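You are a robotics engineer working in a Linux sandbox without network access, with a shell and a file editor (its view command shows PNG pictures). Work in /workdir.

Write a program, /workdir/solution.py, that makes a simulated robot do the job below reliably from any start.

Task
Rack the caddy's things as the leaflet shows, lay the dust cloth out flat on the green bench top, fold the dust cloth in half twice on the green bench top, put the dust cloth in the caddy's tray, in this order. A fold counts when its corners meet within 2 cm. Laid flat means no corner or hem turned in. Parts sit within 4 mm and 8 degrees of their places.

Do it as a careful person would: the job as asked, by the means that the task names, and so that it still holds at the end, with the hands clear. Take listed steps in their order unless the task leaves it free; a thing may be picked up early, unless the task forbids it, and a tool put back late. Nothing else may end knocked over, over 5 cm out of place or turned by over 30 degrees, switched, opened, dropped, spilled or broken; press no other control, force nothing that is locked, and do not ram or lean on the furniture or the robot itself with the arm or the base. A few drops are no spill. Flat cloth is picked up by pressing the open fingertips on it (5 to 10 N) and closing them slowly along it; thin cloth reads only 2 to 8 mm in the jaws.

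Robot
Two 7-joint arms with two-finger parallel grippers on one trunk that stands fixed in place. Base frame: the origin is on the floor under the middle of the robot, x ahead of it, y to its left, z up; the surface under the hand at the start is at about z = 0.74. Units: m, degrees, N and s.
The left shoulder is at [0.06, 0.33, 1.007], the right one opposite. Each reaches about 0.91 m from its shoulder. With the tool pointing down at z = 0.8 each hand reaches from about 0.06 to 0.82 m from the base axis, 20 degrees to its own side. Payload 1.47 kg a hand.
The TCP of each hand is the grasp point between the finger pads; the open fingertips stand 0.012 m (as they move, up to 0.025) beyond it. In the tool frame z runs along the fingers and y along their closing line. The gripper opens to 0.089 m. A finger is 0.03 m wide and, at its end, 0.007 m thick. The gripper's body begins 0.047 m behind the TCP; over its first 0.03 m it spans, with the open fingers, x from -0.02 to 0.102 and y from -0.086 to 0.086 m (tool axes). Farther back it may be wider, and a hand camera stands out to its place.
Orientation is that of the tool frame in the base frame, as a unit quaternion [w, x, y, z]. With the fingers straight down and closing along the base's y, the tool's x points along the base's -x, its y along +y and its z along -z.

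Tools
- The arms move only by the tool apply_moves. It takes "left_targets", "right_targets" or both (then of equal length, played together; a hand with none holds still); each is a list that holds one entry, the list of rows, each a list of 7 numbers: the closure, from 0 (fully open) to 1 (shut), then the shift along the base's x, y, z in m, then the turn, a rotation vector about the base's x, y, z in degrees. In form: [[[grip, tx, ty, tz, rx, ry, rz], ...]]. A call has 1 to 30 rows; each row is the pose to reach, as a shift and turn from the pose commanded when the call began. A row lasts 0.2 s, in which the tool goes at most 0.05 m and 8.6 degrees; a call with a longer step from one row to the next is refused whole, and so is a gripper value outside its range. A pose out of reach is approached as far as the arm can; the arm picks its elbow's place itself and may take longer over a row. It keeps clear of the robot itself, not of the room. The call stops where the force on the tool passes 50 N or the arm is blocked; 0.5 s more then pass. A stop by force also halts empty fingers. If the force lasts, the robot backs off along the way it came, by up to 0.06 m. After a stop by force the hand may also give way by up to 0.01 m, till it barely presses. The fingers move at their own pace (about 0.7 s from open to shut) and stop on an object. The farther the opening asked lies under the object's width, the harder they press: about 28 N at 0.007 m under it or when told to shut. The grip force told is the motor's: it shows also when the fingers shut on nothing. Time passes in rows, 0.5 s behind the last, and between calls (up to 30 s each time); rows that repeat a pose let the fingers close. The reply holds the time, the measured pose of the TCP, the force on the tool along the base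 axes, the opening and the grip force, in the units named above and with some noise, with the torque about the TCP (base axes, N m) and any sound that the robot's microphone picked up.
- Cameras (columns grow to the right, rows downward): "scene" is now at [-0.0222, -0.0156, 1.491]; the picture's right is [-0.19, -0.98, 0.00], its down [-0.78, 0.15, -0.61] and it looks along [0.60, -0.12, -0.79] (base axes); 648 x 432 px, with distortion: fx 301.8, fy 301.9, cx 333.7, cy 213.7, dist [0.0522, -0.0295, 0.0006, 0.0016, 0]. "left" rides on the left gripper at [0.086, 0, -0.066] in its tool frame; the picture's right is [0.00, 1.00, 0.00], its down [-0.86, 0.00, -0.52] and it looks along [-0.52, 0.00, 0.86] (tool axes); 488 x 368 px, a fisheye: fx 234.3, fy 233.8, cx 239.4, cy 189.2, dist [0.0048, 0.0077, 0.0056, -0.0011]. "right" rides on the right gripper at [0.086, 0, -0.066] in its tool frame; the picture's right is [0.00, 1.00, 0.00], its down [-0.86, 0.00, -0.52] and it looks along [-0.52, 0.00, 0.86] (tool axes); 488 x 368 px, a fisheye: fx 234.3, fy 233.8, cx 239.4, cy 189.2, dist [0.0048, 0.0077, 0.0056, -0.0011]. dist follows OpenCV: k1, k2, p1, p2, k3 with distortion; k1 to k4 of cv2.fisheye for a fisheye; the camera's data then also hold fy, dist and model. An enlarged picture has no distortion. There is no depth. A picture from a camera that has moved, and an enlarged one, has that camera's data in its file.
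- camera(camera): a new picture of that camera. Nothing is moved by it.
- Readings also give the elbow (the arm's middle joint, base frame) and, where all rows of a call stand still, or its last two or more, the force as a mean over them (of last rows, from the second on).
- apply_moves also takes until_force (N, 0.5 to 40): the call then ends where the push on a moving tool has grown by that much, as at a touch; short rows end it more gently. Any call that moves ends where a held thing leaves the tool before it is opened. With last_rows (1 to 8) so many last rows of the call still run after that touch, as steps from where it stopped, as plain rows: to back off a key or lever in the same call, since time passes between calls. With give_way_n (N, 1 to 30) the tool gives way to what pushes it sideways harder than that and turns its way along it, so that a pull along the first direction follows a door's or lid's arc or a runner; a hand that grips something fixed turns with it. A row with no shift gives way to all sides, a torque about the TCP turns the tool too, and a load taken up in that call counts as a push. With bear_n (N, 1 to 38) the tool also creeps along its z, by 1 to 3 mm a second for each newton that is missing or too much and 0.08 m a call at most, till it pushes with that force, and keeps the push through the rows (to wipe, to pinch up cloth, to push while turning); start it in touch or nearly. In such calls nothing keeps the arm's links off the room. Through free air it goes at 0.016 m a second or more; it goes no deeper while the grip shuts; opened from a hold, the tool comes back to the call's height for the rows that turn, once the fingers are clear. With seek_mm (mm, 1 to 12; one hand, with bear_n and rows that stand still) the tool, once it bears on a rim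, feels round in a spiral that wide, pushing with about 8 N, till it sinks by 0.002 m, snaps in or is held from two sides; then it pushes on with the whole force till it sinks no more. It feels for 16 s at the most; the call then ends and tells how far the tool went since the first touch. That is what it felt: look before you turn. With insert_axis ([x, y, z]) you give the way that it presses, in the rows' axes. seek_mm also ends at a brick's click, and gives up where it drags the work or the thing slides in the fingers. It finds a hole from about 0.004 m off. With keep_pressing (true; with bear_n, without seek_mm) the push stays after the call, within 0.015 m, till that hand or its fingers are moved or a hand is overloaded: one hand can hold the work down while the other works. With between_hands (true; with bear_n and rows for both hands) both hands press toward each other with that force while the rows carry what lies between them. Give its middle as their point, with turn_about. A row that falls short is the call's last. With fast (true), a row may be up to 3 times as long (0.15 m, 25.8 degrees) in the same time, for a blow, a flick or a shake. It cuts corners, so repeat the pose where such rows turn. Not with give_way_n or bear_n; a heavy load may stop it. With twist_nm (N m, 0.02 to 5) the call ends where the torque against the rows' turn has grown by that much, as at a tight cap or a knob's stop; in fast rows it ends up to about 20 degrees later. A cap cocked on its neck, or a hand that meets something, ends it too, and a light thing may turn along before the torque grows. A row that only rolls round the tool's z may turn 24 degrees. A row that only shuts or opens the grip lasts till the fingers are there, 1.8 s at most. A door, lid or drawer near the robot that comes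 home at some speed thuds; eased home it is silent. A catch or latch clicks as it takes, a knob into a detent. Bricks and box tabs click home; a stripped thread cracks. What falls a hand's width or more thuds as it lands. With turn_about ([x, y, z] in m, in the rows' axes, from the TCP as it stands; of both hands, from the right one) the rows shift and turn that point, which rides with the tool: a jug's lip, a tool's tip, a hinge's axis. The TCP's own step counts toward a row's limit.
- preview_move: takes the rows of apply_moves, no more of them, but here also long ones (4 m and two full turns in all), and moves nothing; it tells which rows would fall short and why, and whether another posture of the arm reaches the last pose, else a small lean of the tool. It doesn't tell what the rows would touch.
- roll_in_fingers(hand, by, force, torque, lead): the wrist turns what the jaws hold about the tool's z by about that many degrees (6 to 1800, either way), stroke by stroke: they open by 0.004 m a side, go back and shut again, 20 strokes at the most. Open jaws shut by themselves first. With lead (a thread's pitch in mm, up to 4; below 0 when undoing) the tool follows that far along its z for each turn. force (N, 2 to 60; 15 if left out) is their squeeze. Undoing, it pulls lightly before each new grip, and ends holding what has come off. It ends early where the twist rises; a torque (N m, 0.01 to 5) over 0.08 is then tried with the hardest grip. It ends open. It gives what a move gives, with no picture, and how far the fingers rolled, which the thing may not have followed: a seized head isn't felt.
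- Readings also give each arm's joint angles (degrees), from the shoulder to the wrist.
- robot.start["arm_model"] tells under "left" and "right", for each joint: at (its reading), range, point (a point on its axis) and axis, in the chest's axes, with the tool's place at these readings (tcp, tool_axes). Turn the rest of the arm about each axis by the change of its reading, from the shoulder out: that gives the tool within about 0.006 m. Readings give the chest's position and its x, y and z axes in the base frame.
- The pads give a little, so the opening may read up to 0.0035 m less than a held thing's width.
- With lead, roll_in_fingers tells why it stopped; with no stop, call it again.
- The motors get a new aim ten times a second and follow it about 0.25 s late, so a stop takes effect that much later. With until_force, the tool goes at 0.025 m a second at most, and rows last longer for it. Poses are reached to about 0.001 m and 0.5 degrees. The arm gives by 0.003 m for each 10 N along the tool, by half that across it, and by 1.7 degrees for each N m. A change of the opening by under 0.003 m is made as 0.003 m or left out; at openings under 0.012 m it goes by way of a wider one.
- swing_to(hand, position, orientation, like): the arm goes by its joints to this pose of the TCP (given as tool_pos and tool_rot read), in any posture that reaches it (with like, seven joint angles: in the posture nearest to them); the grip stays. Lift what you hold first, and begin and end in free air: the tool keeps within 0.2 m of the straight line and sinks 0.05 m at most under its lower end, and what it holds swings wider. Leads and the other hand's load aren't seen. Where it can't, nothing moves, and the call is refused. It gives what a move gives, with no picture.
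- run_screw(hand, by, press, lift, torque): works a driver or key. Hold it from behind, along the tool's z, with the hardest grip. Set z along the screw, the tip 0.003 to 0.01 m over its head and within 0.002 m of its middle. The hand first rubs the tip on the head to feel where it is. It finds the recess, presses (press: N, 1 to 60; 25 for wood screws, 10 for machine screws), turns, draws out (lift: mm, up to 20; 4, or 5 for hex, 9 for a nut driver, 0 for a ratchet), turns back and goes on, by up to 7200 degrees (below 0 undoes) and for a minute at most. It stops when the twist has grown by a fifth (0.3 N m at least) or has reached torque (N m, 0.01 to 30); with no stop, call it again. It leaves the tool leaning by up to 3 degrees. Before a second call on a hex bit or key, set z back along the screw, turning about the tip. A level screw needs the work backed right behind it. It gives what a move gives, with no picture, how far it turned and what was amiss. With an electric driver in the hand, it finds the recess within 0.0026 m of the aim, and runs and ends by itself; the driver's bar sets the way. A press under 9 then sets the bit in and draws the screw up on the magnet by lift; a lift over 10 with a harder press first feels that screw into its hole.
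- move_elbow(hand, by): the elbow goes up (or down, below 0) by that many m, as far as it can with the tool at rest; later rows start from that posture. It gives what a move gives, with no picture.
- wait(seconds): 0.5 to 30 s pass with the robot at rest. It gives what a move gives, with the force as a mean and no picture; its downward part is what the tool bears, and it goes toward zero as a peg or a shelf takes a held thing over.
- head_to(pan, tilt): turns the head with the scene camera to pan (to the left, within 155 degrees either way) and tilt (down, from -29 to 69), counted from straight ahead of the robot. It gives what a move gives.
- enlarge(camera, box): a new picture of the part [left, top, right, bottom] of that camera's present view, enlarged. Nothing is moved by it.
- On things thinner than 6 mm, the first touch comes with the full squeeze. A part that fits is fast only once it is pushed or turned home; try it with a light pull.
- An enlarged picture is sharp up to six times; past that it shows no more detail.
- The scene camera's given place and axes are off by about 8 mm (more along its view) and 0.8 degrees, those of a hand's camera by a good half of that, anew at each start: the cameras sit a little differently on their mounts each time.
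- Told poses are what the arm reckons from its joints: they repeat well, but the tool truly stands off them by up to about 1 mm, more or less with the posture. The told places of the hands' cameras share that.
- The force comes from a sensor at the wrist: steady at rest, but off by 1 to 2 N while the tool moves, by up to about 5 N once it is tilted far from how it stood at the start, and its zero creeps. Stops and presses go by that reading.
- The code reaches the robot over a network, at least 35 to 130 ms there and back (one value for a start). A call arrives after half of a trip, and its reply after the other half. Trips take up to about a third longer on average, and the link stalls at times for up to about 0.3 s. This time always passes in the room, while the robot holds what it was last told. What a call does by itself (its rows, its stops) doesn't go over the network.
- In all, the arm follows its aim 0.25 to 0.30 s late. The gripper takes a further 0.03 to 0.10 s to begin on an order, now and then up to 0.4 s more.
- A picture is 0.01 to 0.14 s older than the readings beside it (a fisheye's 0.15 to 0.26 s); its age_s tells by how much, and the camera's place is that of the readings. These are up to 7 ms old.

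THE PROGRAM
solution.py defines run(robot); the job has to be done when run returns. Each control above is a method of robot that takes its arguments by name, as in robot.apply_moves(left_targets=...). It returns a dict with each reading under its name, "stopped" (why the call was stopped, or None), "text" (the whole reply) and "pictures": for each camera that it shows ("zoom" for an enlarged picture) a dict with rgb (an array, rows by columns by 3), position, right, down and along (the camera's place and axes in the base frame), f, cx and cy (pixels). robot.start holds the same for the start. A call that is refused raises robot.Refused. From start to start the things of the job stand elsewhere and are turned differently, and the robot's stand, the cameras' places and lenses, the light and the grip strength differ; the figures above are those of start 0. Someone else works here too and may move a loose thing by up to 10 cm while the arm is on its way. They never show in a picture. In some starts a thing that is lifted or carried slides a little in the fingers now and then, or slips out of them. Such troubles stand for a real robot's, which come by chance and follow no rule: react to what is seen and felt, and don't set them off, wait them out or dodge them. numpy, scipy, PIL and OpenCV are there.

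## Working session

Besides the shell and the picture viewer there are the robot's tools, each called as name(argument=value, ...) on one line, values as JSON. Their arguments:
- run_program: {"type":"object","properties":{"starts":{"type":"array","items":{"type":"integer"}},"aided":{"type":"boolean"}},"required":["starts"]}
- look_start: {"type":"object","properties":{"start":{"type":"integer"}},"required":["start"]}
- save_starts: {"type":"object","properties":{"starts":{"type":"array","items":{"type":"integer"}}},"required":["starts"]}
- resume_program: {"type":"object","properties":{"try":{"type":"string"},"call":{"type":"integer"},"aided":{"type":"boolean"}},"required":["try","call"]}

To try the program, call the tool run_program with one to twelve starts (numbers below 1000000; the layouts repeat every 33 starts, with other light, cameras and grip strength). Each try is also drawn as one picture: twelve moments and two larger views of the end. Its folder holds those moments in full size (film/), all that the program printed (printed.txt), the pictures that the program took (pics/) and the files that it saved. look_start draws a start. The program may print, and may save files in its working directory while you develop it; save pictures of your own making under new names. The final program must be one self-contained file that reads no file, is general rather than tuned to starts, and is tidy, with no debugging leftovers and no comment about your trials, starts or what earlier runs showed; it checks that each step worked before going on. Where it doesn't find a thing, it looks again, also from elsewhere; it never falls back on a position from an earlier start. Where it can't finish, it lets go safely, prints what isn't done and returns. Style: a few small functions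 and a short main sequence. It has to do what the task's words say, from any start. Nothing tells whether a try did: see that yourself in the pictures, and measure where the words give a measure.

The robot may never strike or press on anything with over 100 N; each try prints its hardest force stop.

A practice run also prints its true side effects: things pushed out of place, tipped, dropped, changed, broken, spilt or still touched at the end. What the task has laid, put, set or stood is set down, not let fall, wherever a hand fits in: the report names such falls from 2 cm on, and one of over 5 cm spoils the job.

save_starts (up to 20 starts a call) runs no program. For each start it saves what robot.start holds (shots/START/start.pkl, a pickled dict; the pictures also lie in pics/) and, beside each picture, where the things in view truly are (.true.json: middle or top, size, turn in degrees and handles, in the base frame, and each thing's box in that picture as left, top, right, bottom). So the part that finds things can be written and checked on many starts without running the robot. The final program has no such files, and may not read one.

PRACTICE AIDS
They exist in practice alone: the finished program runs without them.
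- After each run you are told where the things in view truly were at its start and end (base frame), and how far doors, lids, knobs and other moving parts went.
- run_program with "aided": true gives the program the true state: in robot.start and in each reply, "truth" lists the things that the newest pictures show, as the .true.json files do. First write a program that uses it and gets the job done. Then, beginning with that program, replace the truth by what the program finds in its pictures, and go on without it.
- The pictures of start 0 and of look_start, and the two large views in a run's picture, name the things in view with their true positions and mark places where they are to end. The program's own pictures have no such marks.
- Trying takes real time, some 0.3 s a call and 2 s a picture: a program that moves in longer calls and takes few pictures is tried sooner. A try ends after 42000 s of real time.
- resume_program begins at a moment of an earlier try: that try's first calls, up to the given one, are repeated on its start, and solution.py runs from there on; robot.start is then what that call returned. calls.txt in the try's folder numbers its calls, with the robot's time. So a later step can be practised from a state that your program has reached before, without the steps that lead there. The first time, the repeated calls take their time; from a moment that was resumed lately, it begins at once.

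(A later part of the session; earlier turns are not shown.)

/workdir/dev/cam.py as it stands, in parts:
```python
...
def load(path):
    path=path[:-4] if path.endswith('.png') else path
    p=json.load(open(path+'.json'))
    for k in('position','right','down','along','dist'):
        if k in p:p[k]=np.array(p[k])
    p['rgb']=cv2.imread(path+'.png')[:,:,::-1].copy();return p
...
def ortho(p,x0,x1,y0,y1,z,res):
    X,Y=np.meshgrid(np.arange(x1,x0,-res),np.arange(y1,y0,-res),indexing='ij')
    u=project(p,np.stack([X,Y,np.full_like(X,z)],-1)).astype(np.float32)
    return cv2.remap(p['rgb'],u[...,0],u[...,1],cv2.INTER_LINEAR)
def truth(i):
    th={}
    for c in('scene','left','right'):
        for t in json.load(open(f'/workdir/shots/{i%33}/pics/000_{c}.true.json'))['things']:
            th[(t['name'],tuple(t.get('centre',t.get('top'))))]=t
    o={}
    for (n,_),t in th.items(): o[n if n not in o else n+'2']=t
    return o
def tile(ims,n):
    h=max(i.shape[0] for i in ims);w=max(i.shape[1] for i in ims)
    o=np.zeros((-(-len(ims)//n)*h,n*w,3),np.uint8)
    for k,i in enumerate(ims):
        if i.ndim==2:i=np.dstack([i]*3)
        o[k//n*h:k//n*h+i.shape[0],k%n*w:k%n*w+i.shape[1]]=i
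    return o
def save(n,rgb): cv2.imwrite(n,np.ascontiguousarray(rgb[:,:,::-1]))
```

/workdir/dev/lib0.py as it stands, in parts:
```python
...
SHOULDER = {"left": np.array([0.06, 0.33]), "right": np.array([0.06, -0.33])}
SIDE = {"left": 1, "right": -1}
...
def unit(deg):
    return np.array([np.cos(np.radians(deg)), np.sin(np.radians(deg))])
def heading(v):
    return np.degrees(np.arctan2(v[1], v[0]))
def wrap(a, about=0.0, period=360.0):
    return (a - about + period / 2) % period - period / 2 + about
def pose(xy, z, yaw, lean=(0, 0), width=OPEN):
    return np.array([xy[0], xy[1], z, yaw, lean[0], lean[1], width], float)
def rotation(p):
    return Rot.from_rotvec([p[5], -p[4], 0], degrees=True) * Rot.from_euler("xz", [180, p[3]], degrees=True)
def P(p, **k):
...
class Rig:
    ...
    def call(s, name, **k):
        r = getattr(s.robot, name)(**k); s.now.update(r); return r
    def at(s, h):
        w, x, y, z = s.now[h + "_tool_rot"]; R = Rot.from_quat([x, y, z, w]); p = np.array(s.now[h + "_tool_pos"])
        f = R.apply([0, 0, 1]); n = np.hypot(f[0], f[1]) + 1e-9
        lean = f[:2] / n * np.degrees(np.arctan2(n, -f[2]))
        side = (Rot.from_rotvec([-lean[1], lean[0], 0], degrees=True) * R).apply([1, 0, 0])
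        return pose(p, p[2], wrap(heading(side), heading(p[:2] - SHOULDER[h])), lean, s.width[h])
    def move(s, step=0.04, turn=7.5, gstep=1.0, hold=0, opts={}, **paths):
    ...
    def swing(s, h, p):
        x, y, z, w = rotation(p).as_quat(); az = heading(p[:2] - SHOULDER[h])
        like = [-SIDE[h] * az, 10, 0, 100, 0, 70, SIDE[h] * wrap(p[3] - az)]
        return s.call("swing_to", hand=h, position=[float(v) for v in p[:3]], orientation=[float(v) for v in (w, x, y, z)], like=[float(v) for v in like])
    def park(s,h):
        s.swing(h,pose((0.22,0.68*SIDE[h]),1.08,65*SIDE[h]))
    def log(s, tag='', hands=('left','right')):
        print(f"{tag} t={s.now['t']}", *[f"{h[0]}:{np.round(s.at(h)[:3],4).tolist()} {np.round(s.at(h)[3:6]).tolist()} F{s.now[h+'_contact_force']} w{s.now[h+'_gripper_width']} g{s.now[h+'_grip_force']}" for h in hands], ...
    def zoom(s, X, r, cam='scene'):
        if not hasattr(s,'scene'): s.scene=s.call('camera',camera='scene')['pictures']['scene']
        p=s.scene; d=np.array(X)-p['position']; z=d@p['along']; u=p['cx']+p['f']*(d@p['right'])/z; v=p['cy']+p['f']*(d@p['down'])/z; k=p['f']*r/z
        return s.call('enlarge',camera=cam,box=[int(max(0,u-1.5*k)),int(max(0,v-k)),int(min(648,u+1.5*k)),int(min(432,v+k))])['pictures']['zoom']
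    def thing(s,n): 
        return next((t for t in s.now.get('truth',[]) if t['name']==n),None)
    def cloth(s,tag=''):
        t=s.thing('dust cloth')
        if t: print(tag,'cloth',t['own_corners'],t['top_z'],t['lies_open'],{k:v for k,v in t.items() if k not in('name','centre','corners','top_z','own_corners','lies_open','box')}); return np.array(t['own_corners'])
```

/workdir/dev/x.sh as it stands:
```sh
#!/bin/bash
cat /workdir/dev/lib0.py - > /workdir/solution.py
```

run_program(starts=[10], aided=true)

```text
start 10: the program ran to its end; ended at 49 s after 21 calls; force stops 0; side effects: dust cloth is still touched; picture: runs/005_start10/film.png
truly, at the start (base frame, m): blue tester pot middle [0.452, -0.516, 0.774], turned -1.0 degrees; green tester pot middle [0.454, -0.37, 0.774], turned -1.0 degrees; red tester pot middle [0.6, -0.372, 0.774], turned -1.0 degrees; roller sleeve middle [0.599, -0.445, 0.796], turned -91.0 degrees; roller sleeve middle [0.598, -0.518, 0.796], turned -91.0 degrees; yellow edging tape middle [0.527, -0.404, 0.758], turned -91.0 degrees; purple edging tape middle [0.526, -0.484, 0.758], turned -91.0 degrees; sanding sponge middle [0.453, -0.443, 0.783], turned 179.0 degrees; dust cloth middle [0.587, 0.28, 0.757], its own corners [[0.711, 0.376, 0.745], [0.501, 0.393, 0.745], [0.452, 0.195, 0.755], [0.678, 0.169, 0.745]], 42% lying open; green bench top top [0.721, -0.02, 0.74], turned -90.0 degrees; caddy's tray top [0.526, -0.444, 0.746], turned -91.0 degrees; paint caddy middle [0.583, -0.445, 0.775], turned -91.0 degrees; cloth tray middle [0.587, 0.278, 0.748], turned -96.0 degrees; leaflet middle [0.862, -0.042, 0.873], turned -93.0 degrees
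truly, at the end (base frame, m): blue tester pot middle [0.452, -0.516, 0.774], turned -1.0 degrees; green tester pot middle [0.454, -0.37, 0.774], turned -1.0 degrees; red tester pot middle [0.6, -0.372, 0.774], turned -1.0 degrees; roller sleeve middle [0.599, -0.445, 0.796], turned -91.0 degrees; roller sleeve middle [0.598, -0.518, 0.796], turned -91.0 degrees; yellow edging tape middle [0.527, -0.404, 0.758], turned -91.0 degrees; purple edging tape middle [0.526, -0.484, 0.758], turned -91.0 degrees; sanding sponge middle [0.453, -0.443, 0.783], turned 179.0 degrees; dust cloth middle [0.523, 0.038, 1.0], its own corners [[0.512, 0.157, 0.861], [0.506, 0.122, 1.024], [0.47, -0.128, 1.095], [0.534, -0.044, 0.809]], 15% lying open; green bench top top [0.721, -0.02, 0.74], turned -90.0 degrees; caddy's tray top [0.526, -0.444, 0.746], turned -91.0 degrees; cloth tray middle [0.587, 0.278, 0.748], turned -96.0 degrees
 cloth [[0.711, 0.376, 0.745], [0.501, 0.393, 0.745], [0.452, 0.195, 0.755], [0.678, 0.169, 0.745]] 0.79 0.42 {}
[ 5.22352086e-01  3.65267557e-01  7.60000000e-01 -5.24061870e+01
  0.00000000e+00  0.00000000e+00  4.00000000e-02]
[ 0.48119724  0.2143008   0.76       33.46664491  0.          0.
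  0.04      ]
 t=15.6 l:[0.5222, 0.3662, 0.92] [-52.0, -0.0, -0.0] F[0.0, 0.1, -0.1] w0.0888 g0.0 r:[0.4821, 0.2139, 0.9196] [33.0, 0.0, -0.0] F[0.0, 0.0, -0.1] w0.0888 g0.0 
stopped: stopped in row 9 (left hand): the force on the tool changed by as much as was asked; the commanded pose now lies on the row's line, as far along as the tool got
touch t=20.3 l:[0.5224, 0.3653, 0.771] [-52.0, 0.0, -0.0] F[0.3, 0.0, 2.1] w0.0404 g0.1 
shut t=34.0 l:[0.5235, 0.365, 0.7715] [-53.0, 0.0, -0.0] F[0.4, 0.1, 5.4] w0.0044 g3.0 
stopped: stopped in row 7 (right hand): the force on the tool changed by as much as was asked; the commanded pose now lies on the row's line, as far along as the tool got
touch t=35.9 r:[0.481, 0.2139, 0.7796] [33.0, -0.0, 0.0] F[0.2, -0.5, 1.0] w0.04 g0.0 
shut t=40.7 r:[0.4823, 0.2168, 0.7719] [34.0, 0.0, 1.0] F[-0.4, -0.5, 7.5] w0.0088 g24.4 
 t=43.8 l:[0.5232, 0.3649, 0.8982] [-53.0, 0.0, -0.0] F[0.1, 0.1, 0.0] w0.0016 g26.8 r:[0.4812, 0.2145, 0.8928] [34.0, -0.0, 0.0] F[0.1, 0.1, -0.1] w0.008 g22.9 
 cloth [[0.713, 0.374, 0.745], [0.551, 0.351, 0.804], [0.46, 0.192, 0.885], [0.677, 0.158, 0.745]] 0.895 0.42 {}
 t=48.7 l:[0.4963, 0.1151, 1.1228] [-2.0, 0.0, -1.0] F[0.3, -21.8, -0.2] w0.0024 g27.3 r:[0.4949, -0.1167, 1.1208] [2.0, -0.0, 1.0] F[-0.1, 22.1, -0.5] w0.0052 g14.6 
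 cloth [[0.512, 0.152, 0.86], [0.507, 0.123, 1.024], [0.471, -0.129, 1.097], [0.537, -0.045, 0.809]] 1.12 0.15 {}
```

```bash
cd /workdir; cat runs/005_start10/calls.txt | tr '\n' ';'; cat > dev/show.py <<'E'
import sys,glob
sys.path.insert(0,'/workdir/dev')
from cam import *
d=sorted(glob.glob('/workdir/runs/*'+sys.argv[1]+'*'))[-1] if not sys.argv[1].startswith('L') else sorted(glob.glob('/workdir/runs/*'))[-1]
fs=[f for f in sorted(glob.glob(d+'/pics/*.png')) if not f.split('/')[-1].startswith('000')]
sel=sys.argv[2] if len(sys.argv)>2 else ':'
kind=sys.argv[5] if len(sys.argv)>5 else ''
fs=[f for f in fs if kind in f.split('/')[-1]]
fs=eval(f'fs[{sel}]') if ':' in sel else [fs[int(i)] for i in sel.split(',')]
n=int(sys.argv[3]) if len(sys.argv)>3 else 3; s=float(sys.argv[4]) if len(sys.argv)>4 else 0.75
ims=[]
for f in fs:
    i=cv2.resize(cv2.imread(f),None,fx=s,fy=s,interpolation=cv2.INTER_AREA if s<1 else cv2.INTER_CUBIC);cv2.putText(i,f.split('/')[-1][:-4],(3,14),0,0.45,(0,255,255),1);ims.append(i)
cv2.imwrite('/tmp/a.png',tile(ims,n));print(d,len(fs))
E
python3 dev/show.py L 1: 3
```

```text
1 3.7 s swing_to;2 7.5 s swing_to;3 8.7 s head_to;4 8.8 s camera;5 8.8 s enlarge;6 11.6 s swing_to;7 15.6 s swing_to;8 15.7 s camera;9 15.8 s camera;10 18.0 s apply_moves;11 20.3 s apply_moves;12 34.0 s apply_moves;13 35.9 s apply_moves;14 40.7 s apply_moves;15 40.8 s enlarge;16 40.9 s camera;17 41.0 s camera;18 43.8 s apply_moves;19 43.8 s enlarge;20 48.7 s apply_moves;21 48.7 s enlarge;/workdir/runs/005_start10 8
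```

View /tmp/a.png

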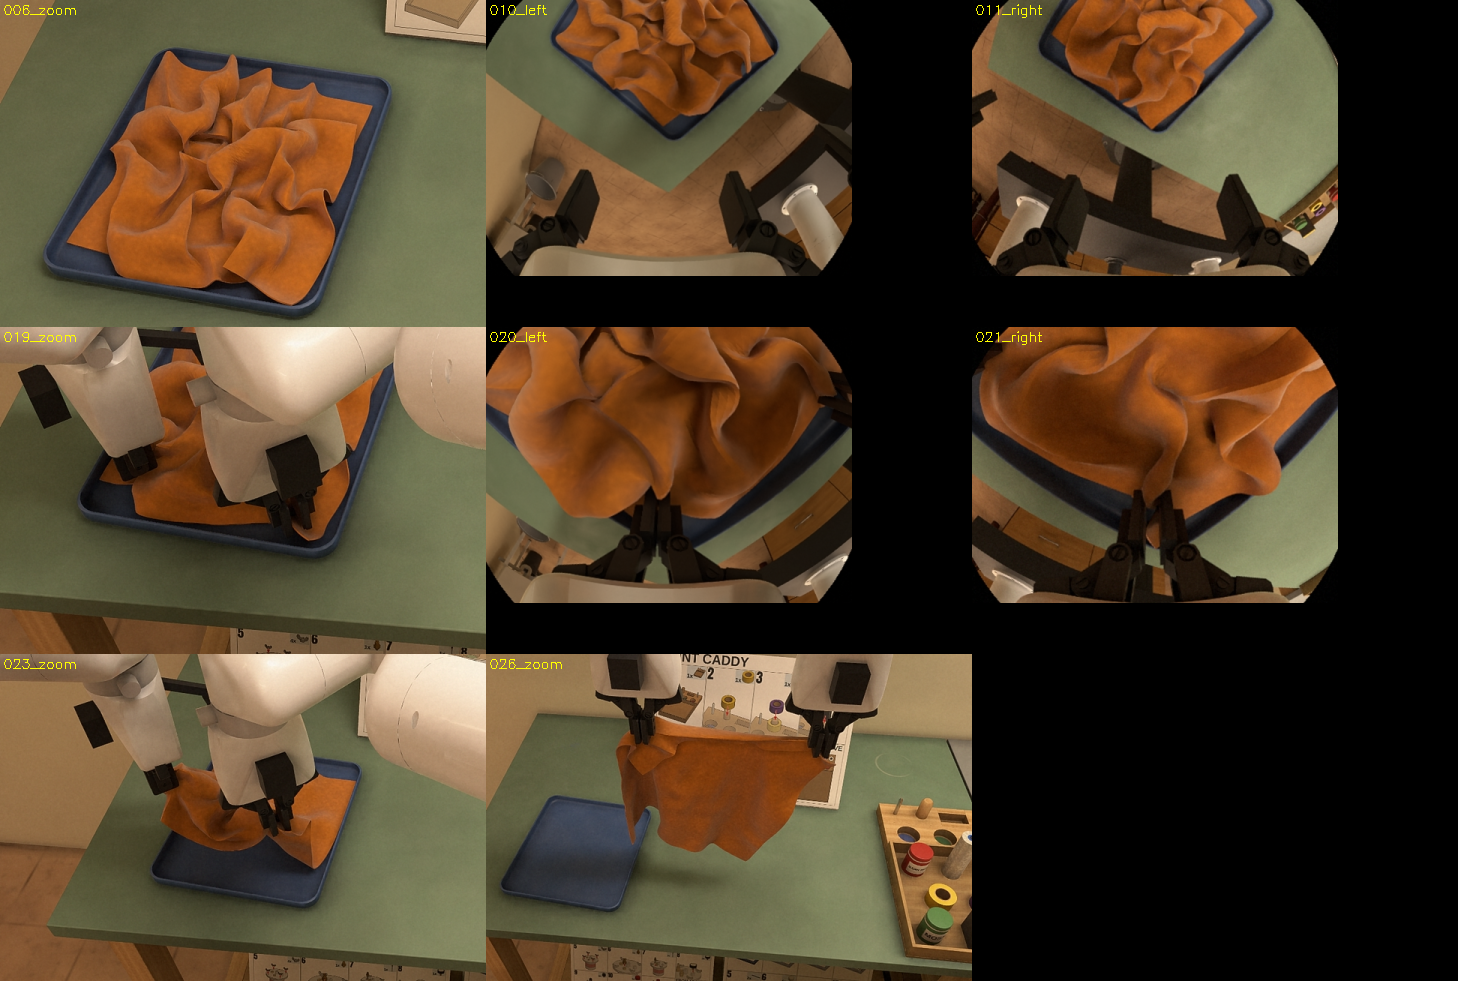

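```bash
cd /workdir/dev; cat >> lib0.py <<'E'

def slack(h, p):
    """How much farther the wrist could stretch from the shoulder at this pose."""
    axis = rotation(p).apply([0, 0, 1]); d = p[:3] - 0.247 * axis - np.r_[SHOULDER[h], 1.007]
    along = d @ axis
    return 0.635 - np.hypot(along, np.sqrt(d @ d - along ** 2) - 0.076)
def leaned(h, p, way=None):
    way = unit(heading(p[:2] - SHOULDER[h]) if way is None else way)
    for a in range(0, 62, 2):
        q = P(p, lean=p[4:6] + a * way)
        if slack(h, q) > 0: break
    return q
E
./x.sh <<'E'
def run(robot):
    g=Rig(robot); g.width={'left':0,'right':0}
    def both(x,z,half=0.108,yc=-0.06,w=0): return {h:leaned(h,pose((x,yc+SIDE[h]*half),z,0,width=w),0) for h in SIDE}
    g.move(**both(0.5,1.12),step=0.02);g.log();g.cloth()
    g.move(**both(0.70,1.08),step=0.02);g.log();g.zoom([0.6,-0.06,0.85],0.25);g.cloth()
    g.move(**both(0.58,0.93),step=0.015);g.log();g.zoom([0.6,-0.06,0.8],0.25);g.cloth()
    g.move(**both(0.46,0.79),step=0.015);g.log();g.zoom([0.6,-0.06,0.8],0.25);g.cloth()
    g.move(**both(0.45,0.775),step=0.015);g.move(**both(0.45,0.775,w=0.04),hold=2);g.move(**both(0.42,0.9,w=0.04));g.log()
    for h in SIDE: g.park(h)
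    g.zoom([0.6,-0.06,0.75],0.2);g.cloth()
    # slide the tray
    p=pose((0.587,0.278),0.80,0,width=0.089); g.swing('left',P(p,z=0.95)); g.move(left=p)
    g.move(left=P(p,z=0.74),step=0.005,opts=dict(until_force=4));g.log('tray',['left'])
    g.move(left=P(g.at('left'),dy=0.05),step=0.005,opts=dict(bear_n=8));g.log('tray',['left'])
    g.move(left=P(g.at('left'),z=0.95)); g.park('left')
    # caddy: near wall
    p=pose((0.412,-0.48),0.86,90,width=0.03); g.swing('right',P(p,z=0.98)); g.move(right=p); g.call('camera',camera='right')
    p=pose((0.526,-0.444+0.115),0.88,0,width=0.03); g.move(right=[P(p,z=0.93),p]); g.move(right=P(p,z=0.785),step=0.005,opts=dict(until_force=4));g.log('caddy',['right'])
    g.move(right=P(g.at('right'),w=0),hold=3);g.log('caddy',['right']);g.call('camera',camera='right')
    for i in range(3): g.move(right=P(g.at('right'),dy=-0.01),step=0.002,opts=dict(until_force=15));g.log('caddy',['right'])
    g.move(right=P(g.at('right'),w=0.03),hold=3);g.move(right=P(g.at('right'),z=0.95));g.park('right')
    g.call('camera',camera='scene')
E
```

```text
(no output)
```

resume_program(try="runs/005_start10", call=20, aided=true)

```text
start 10: the program ran to its end; ended at 110 s after 34 calls; force stops 0; side effects: none; picture: runs/006_start10/film.png
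truly, at the start (base frame, m): blue tester pot middle [0.452, -0.516, 0.774], turned -1.0 degrees; green tester pot middle [0.454, -0.37, 0.774], turned -1.0 degrees; red tester pot middle [0.6, -0.372, 0.774], turned -1.0 degrees; roller sleeve middle [0.599, -0.445, 0.796], turned -91.0 degrees; roller sleeve middle [0.598, -0.518, 0.796], turned -91.0 degrees; yellow edging tape middle [0.527, -0.404, 0.758], turned -91.0 degrees; purple edging tape middle [0.526, -0.484, 0.758], turned -91.0 degrees; sanding sponge middle [0.453, -0.443, 0.783], turned 179.0 degrees; dust cloth middle [0.587, 0.28, 0.757], its own corners [[0.711, 0.376, 0.745], [0.501, 0.393, 0.745], [0.452, 0.195, 0.755], [0.678, 0.169, 0.745]], 42% lying open; green bench top top [0.721, -0.02, 0.74], turned -90.0 degrees; caddy's tray top [0.526, -0.444, 0.746], turned -91.0 degrees; paint caddy middle [0.583, -0.445, 0.775], turned -91.0 degrees; cloth tray middle [0.587, 0.278, 0.748], turned -96.0 degrees; leaflet middle [0.862, -0.042, 0.873], turned -93.0 degrees
truly, at the end (base frame, m): blue tester pot middle [0.458, -0.545, 0.774], turned 1.0 degrees; green tester pot middle [0.455, -0.4, 0.774], turned 1.0 degrees; red tester pot middle [0.601, -0.397, 0.774], turned 1.0 degrees; roller sleeve middle [0.603, -0.47, 0.796], turned -89.0 degrees; roller sleeve middle [0.604, -0.543, 0.796], turned -89.0 degrees; yellow edging tape middle [0.529, -0.431, 0.758], turned -89.0 degrees; purple edging tape middle [0.53, -0.511, 0.758], turned -89.0 degrees; sanding sponge middle [0.457, -0.473, 0.783], turned -179.0 degrees; dust cloth middle [0.558, -0.019, 0.75], its own corners [[0.661, 0.085, 0.741], [0.505, 0.074, 0.741], [0.446, -0.192, 0.752], [0.735, -0.106, 0.744]], 58%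 lying open; green bench top top [0.721, -0.02, 0.74], turned -90.0 degrees; caddy's tray top [0.53, -0.471, 0.746], turned -89.0 degrees
 t=50.1 l:[0.4999, 0.052, 1.1198] [0.0, -0.0, 0.0] F[0.7, -16.3, 0.0] w0.002 g27.3 r:[0.5016, -0.1714, 1.1192] [-1.0, 0.0, -0.0] F[-0.6, 16.2, -0.5] w0.002 g27.3 
 cloth [[0.516, 0.084, 0.857], [0.511, 0.062, 1.022], [0.474, -0.176, 1.09], [0.54, -0.106, 0.804]] 1.117 0.13 {}
 t=52.9 l:[0.701, 0.0491, 1.0801] [1.0, 16.0, 0.0] F[-0.5, -10.0, 0.6] w0.002 g27.3 r:[0.7009, -0.1707, 1.0803] [-0.0, 8.0, -0.0] F[0.3, 10.3, 0.1] w0.002 g26.5 
 cloth [[0.736, 0.087, 0.825], [0.723, 0.063, 0.987], [0.677, -0.173, 1.047], [0.755, -0.102, 0.767]] 1.082 0.14 {}
 t=56.3 l:[0.581, 0.0495, 0.9301] [-0.0, 0.0, 0.0] F[0.3, -9.2, 0.2] w0.0016 g27.1 r:[0.581, -0.1694, 0.9309] [-0.0, 0.0, -0.0] F[0.0, 9.2, -0.1] w0.002 g26.8 
 cloth [[0.657, 0.088, 0.741], [0.589, 0.065, 0.831], [0.553, -0.172, 0.901], [0.735, -0.104, 0.744]] 0.927 0.28 {}
 t=59.7 l:[0.4616, 0.0488, 0.7902] [0.0, 0.0, 0.0] F[0.3, -8.8, 0.4] w0.0016 g26.6 r:[0.4613, -0.1698, 0.7905] [-0.0, 0.0, -0.0] F[0.0, 8.9, -0.3] w0.002 g27.1 
 cloth [[0.657, 0.088, 0.741], [0.511, 0.06, 0.741], [0.434, -0.175, 0.761], [0.735, -0.105, 0.744]] 0.791 0.53 {}
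 t=63.5 l:[0.4194, 0.0484, 0.9002] [-0.0, -0.0, -0.0] F[0.1, 0.0, -0.3] w0.0396 g0.1 r:[0.4204, -0.1681, 0.9004] [-0.0, 0.0, 0.0] F[0.9, -0.4, 0.2] w0.04 g0.0 
 cloth [[0.661, 0.085, 0.741], [0.505, 0.074, 0.741], [0.446, -0.192, 0.752], [0.735, -0.106, 0.744]] 0.791 0.58 {}
stopped: stopped in row 12 (left hand): the force on the tool changed by as much as was asked; the commanded pose now lies on the row's line, as far along as the tool got
tray t=77.7 l:[0.5875, 0.2777, 0.7559] [-0.0, 0.0, 0.0] F[-0.1, -0.1, 0.9] w0.0888 g0.3 
tray t=80.3 l:[0.5894, 0.3288, 0.7555] [0.0, 0.0, -0.0] F[0.3, -0.1, 7.6] w0.0892 g1.8 
caddy t=96.8 r:[0.526, -0.3292, 0.7852] [0.0, 0.0, -0.0] F[0.3, -0.2, -0.3] w0.0296 g0.1 
caddy t=98.7 r:[0.5258, -0.3292, 0.7852] [-1.0, -0.0, -0.0] F[-0.1, 0.2, -0.1] w0.006 g26.7 
caddy t=100.5 r:[0.5252, -0.3374, 0.785] [0.0, -0.0, 0.0] F[-1.5, 3.2, 1.2] w0.006 g26.8 
caddy t=102.3 r:[0.5256, -0.347, 0.7849] [1.0, -0.0, 0.0] F[-0.8, 3.1, 0.6] w0.006 g26.6 
caddy t=104.1 r:[0.5256, -0.3567, 0.785] [1.0, -0.0, 0.0] F[-0.9, 4.3, 0.2] w0.006 g26.7
```

```bash
cd /workdir; python3 dev/show.py L : 3
```

```text
/workdir/runs/006_start10 8
```

View /tmp/a.png

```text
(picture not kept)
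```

```bash
cd /workdir; ls -la --time-style=full-iso runs runs/006_start10 runs/006_start10/pics | awk '{print $7,$9}' | head -60 | tr '\n' ';'; cat runs/006_start10/calls.txt | tr '\n' ';'; cd dev; python3 - <<'E'
from cam import *
a=load('/workdir/runs/006_start10/pics/029_scene');b=load('/workdir/runs/006_start10/pics/069_scene');c=load('/workdir/runs/006_start10/pics/042_zoom')
save('/tmp/a.png',tile([ortho(a,0.38,0.8,0.05,0.55,0.75,0.001),ortho(b,0.38,0.8,0.05,0.55,0.75,0.001),ortho(c,0.38,0.8,-0.3,0.2,0.742,0.001)],3))
E
```

```text
 ; ;22:26:47.715259069 .;22:05:20.591316872 ..;22:03:59.019320535 003_start0;22:06:46.823313000 004_start0;22:07:28.959311107 004_start1;22:06:46.187313028 004_start10;22:06:43.995313127 004_start2;22:07:29.339311090 004_start3;22:07:29.211311096 004_start4;22:06:40.371313289 004_start5;22:06:44.055313124 004_start6;22:07:31.835310978 004_start7;22:06:44.987313082 004_start8;22:07:25.579311259 004_start9;22:23:31.415267884 005_start10;22:48:07.123201612 006_start10; ; ; ;22:48:07.123201612 .;22:26:47.715259069 ..;00:00:00.000000000 calls.txt;22:48:07.115201612 film;00:00:00.000000000 film.png;22:47:16.282483100 pics;22:46:49.044434299 printed.txt;22:26:47.721231861 solution.py; ; ; ;22:47:16.282483100 .;22:48:07.123201612 ..;00:00:00.000000000 029_scene.json;00:00:00.000000000 029_scene.png;00:00:00.000000000 030_zoom.json;00:00:00.000000000 030_zoom.png;00:00:00.000000000 032_zoom.json;00:00:00.000000000 032_zoom.png;00:00:00.000000000 035_zoom.json;00:00:00.000000000 035_zoom.png;00:00:00.000000000 042_zoom.json;00:00:00.000000000 042_zoom.png;00:00:00.000000000 054_right.json;00:00:00.000000000 054_right.png;00:00:00.000000000 060_right.json;00:00:00.000000000 060_right.png;00:00:00.000000000 069_scene.json;00:00:00.000000000 069_scene.png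;1 3.7 s swing_to;2 7.5 s swing_to;3 8.7 s head_to;4 8.8 s camera;5 8.8 s enlarge;6 11.6 s swing_to;7 15.6 s swing_to;8 15.7 s camera;9 15.8 s camera;10 18.0 s apply_moves;11 20.3 s apply_moves;12 34.0 s apply_moves;13 35.9 s apply_moves;14 40.7 s apply_moves;15 40.8 s enlarge;16 40.9 s camera;17 41.0 s camera;18 43.8 s apply_moves;19 43.8 s enlarge;20 48.7 s apply_moves;21 50.1 s apply_moves;22 52.9 s apply_moves;23 53.0 s camera;24 53.0 s enlarge;25 56.3 s apply_moves;26 56.4 s enlarge;27 59.7 s apply_moves;28 59.8 s enlarge;29 60.9 s apply_moves;30 62.1 s apply_moves;31 63.5 s apply_moves;32 66.5 s swing_to;33 69.4 s swing_to;34 69.5 s enlarge;35 72.6 s swing_to;36 74.8 s apply_moves;37 77.7 s apply_moves;38 80.3 s apply_moves;39 82.7 s apply_moves;40 84.8 s swing_to;41 87.8 s swing_to;42 89.0 s apply_moves;43 89.0 s camera;44 92.4 s apply_moves;45 96.8 s apply_moves;46 98.7 s apply_moves;47 98.7 s camera;48 100.5 s apply_moves;49 102.3 s apply_moves;50 104.1 s apply_moves;51 106.4 s apply_moves;52 108.0 s apply_moves;53 110.1 s swing_to;54 110.2 s camera;
```

View /tmp/a.png

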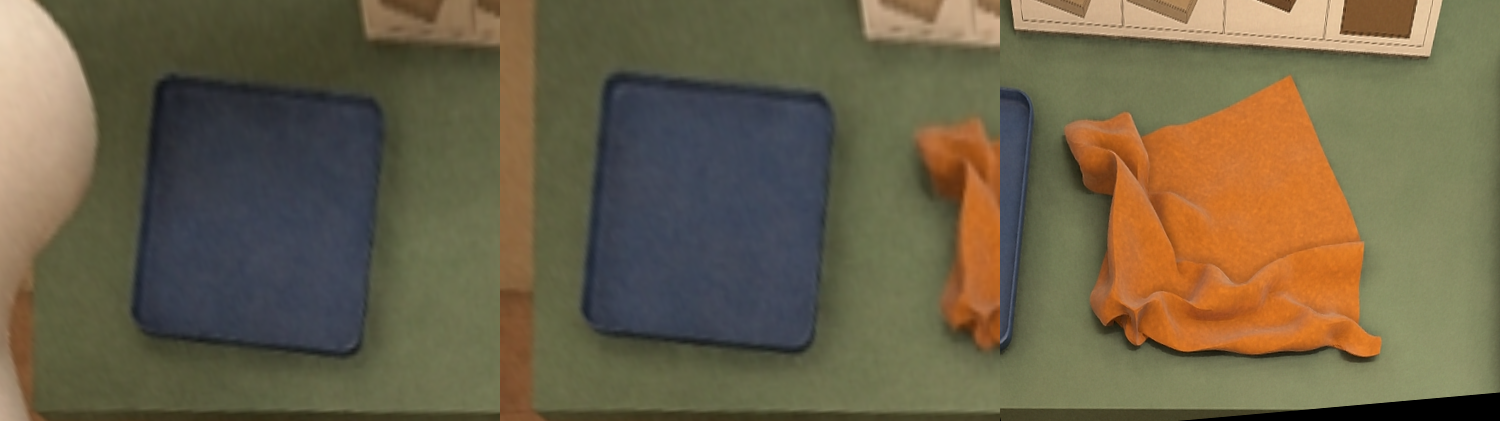

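```bash
cd /workdir
cd dev; ./x.sh <<'E'
import os,json
def run(robot):
    g=Rig(robot); print(os.getcwd())
    T=g.thing("caddy's tray"); C=np.array(g.thing('dust cloth')['own_corners']); B=g.thing('green bench top')['top']
    for h in SIDE: g.park(h)
    g.call('head_to',pan=-5,tilt=47)
    c=np.array(T['top'][:2])+0.057*unit(T['yaw']+90)
    g.zoom([*c,0.77],0.2); g.zoom([B[0]+0.2,B[1]+0.05,0.87],0.2); g.zoom(C.mean(0),0.15)
    az=heading(c-SHOULDER['right'])
    for k,(dy,z) in enumerate(((0,1.0),(-90,0.98),(90,0.98),(150,0.95))):
        p=leaned('right',pose(c-0.04*unit(az+dy),z,az+dy))
        g.swing('right',p) if k==0 else g.move(right=p)
        g.call('camera',camera='right')
    r=np.array(T['top'][:2])+0.175*unit(T['yaw']+90); y=wrap(T['yaw']-90,az)
    if abs(y-az)>160:y=wrap(y+180,az)
    g.move(right=leaned('right',pose(r-0.07*unit(y),0.93,y)));g.call('camera',camera='right');g.call('enlarge',camera='right',box=[94,0,394,226])
    g.park('right')
    m=C.mean(0)[:2]; az=heading(m-SHOULDER['left'])
    for k,(dy,z) in enumerate(((0,0.92),(-100,0.92),(100,0.92))):
        p=leaned('left',pose(m-0.05*unit(az+dy),z,az+dy))
        g.swing('left',p) if k==0 else g.move(left=p)
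        g.call('camera',camera='left')
    if abs(T['yaw']+97)<0.5:
        for k,y in enumerate((0,-30,0,0)):
            g.move(left=leaned('left',pose(C[k,:2]-0.07*unit(y),0.85,y)));g.call('enlarge',camera='left',box=[124,0,364,180])
        g.move(left=pose((0.5,0),0.9,0))
        for w in(0.089,0.07,0.05,0.035,0.02,0.0):
            g.move(left=pose((0.5,0),0.772,0,width=w),hold=3);g.move(left=pose((0.5,0),0.745,0,width=w),step=0.003,opts=dict(until_force=3))
            g.move(left=g.at('left'),hold=6,opts=dict(bear_n=7));g.log('w',['left'])
        g.move(left=pose((0.5,0),0.9,0,width=0.035));
        for y in(0,90):
            g.move(left=pose((0.45,0),1.05,y,lean=(0,0),width=0.035));g.move(left=pose((0.45,0),1.0,y,lean=(45,0),width=0.035));g.zoom([0.38,0,1.07],0.17)
        g.park('left')
        a=unit(T['yaw']);b=unit(T['yaw']+90);o=np.array(T['top'][:2]);y=wrap(T['yaw']+90,0)
        g.swing('right',pose(o+0.2*b,0.95,y))
        for u,v in((0.04,0.222),(0.073,0.146),(-0.04,0.2),(0,-0.114),(0.09,0.2)):
            p=pose(o+u*a+v*b,0.88,y,width=0);g.move(right=p);g.move(right=P(p,z=0.76),step=0.005,opts=dict(until_force=3));g.move(right=g.at('right'),hold=2);g.log(str((u,v)),['right']);g.move(right=p)
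E
```

```text
(no output)
```

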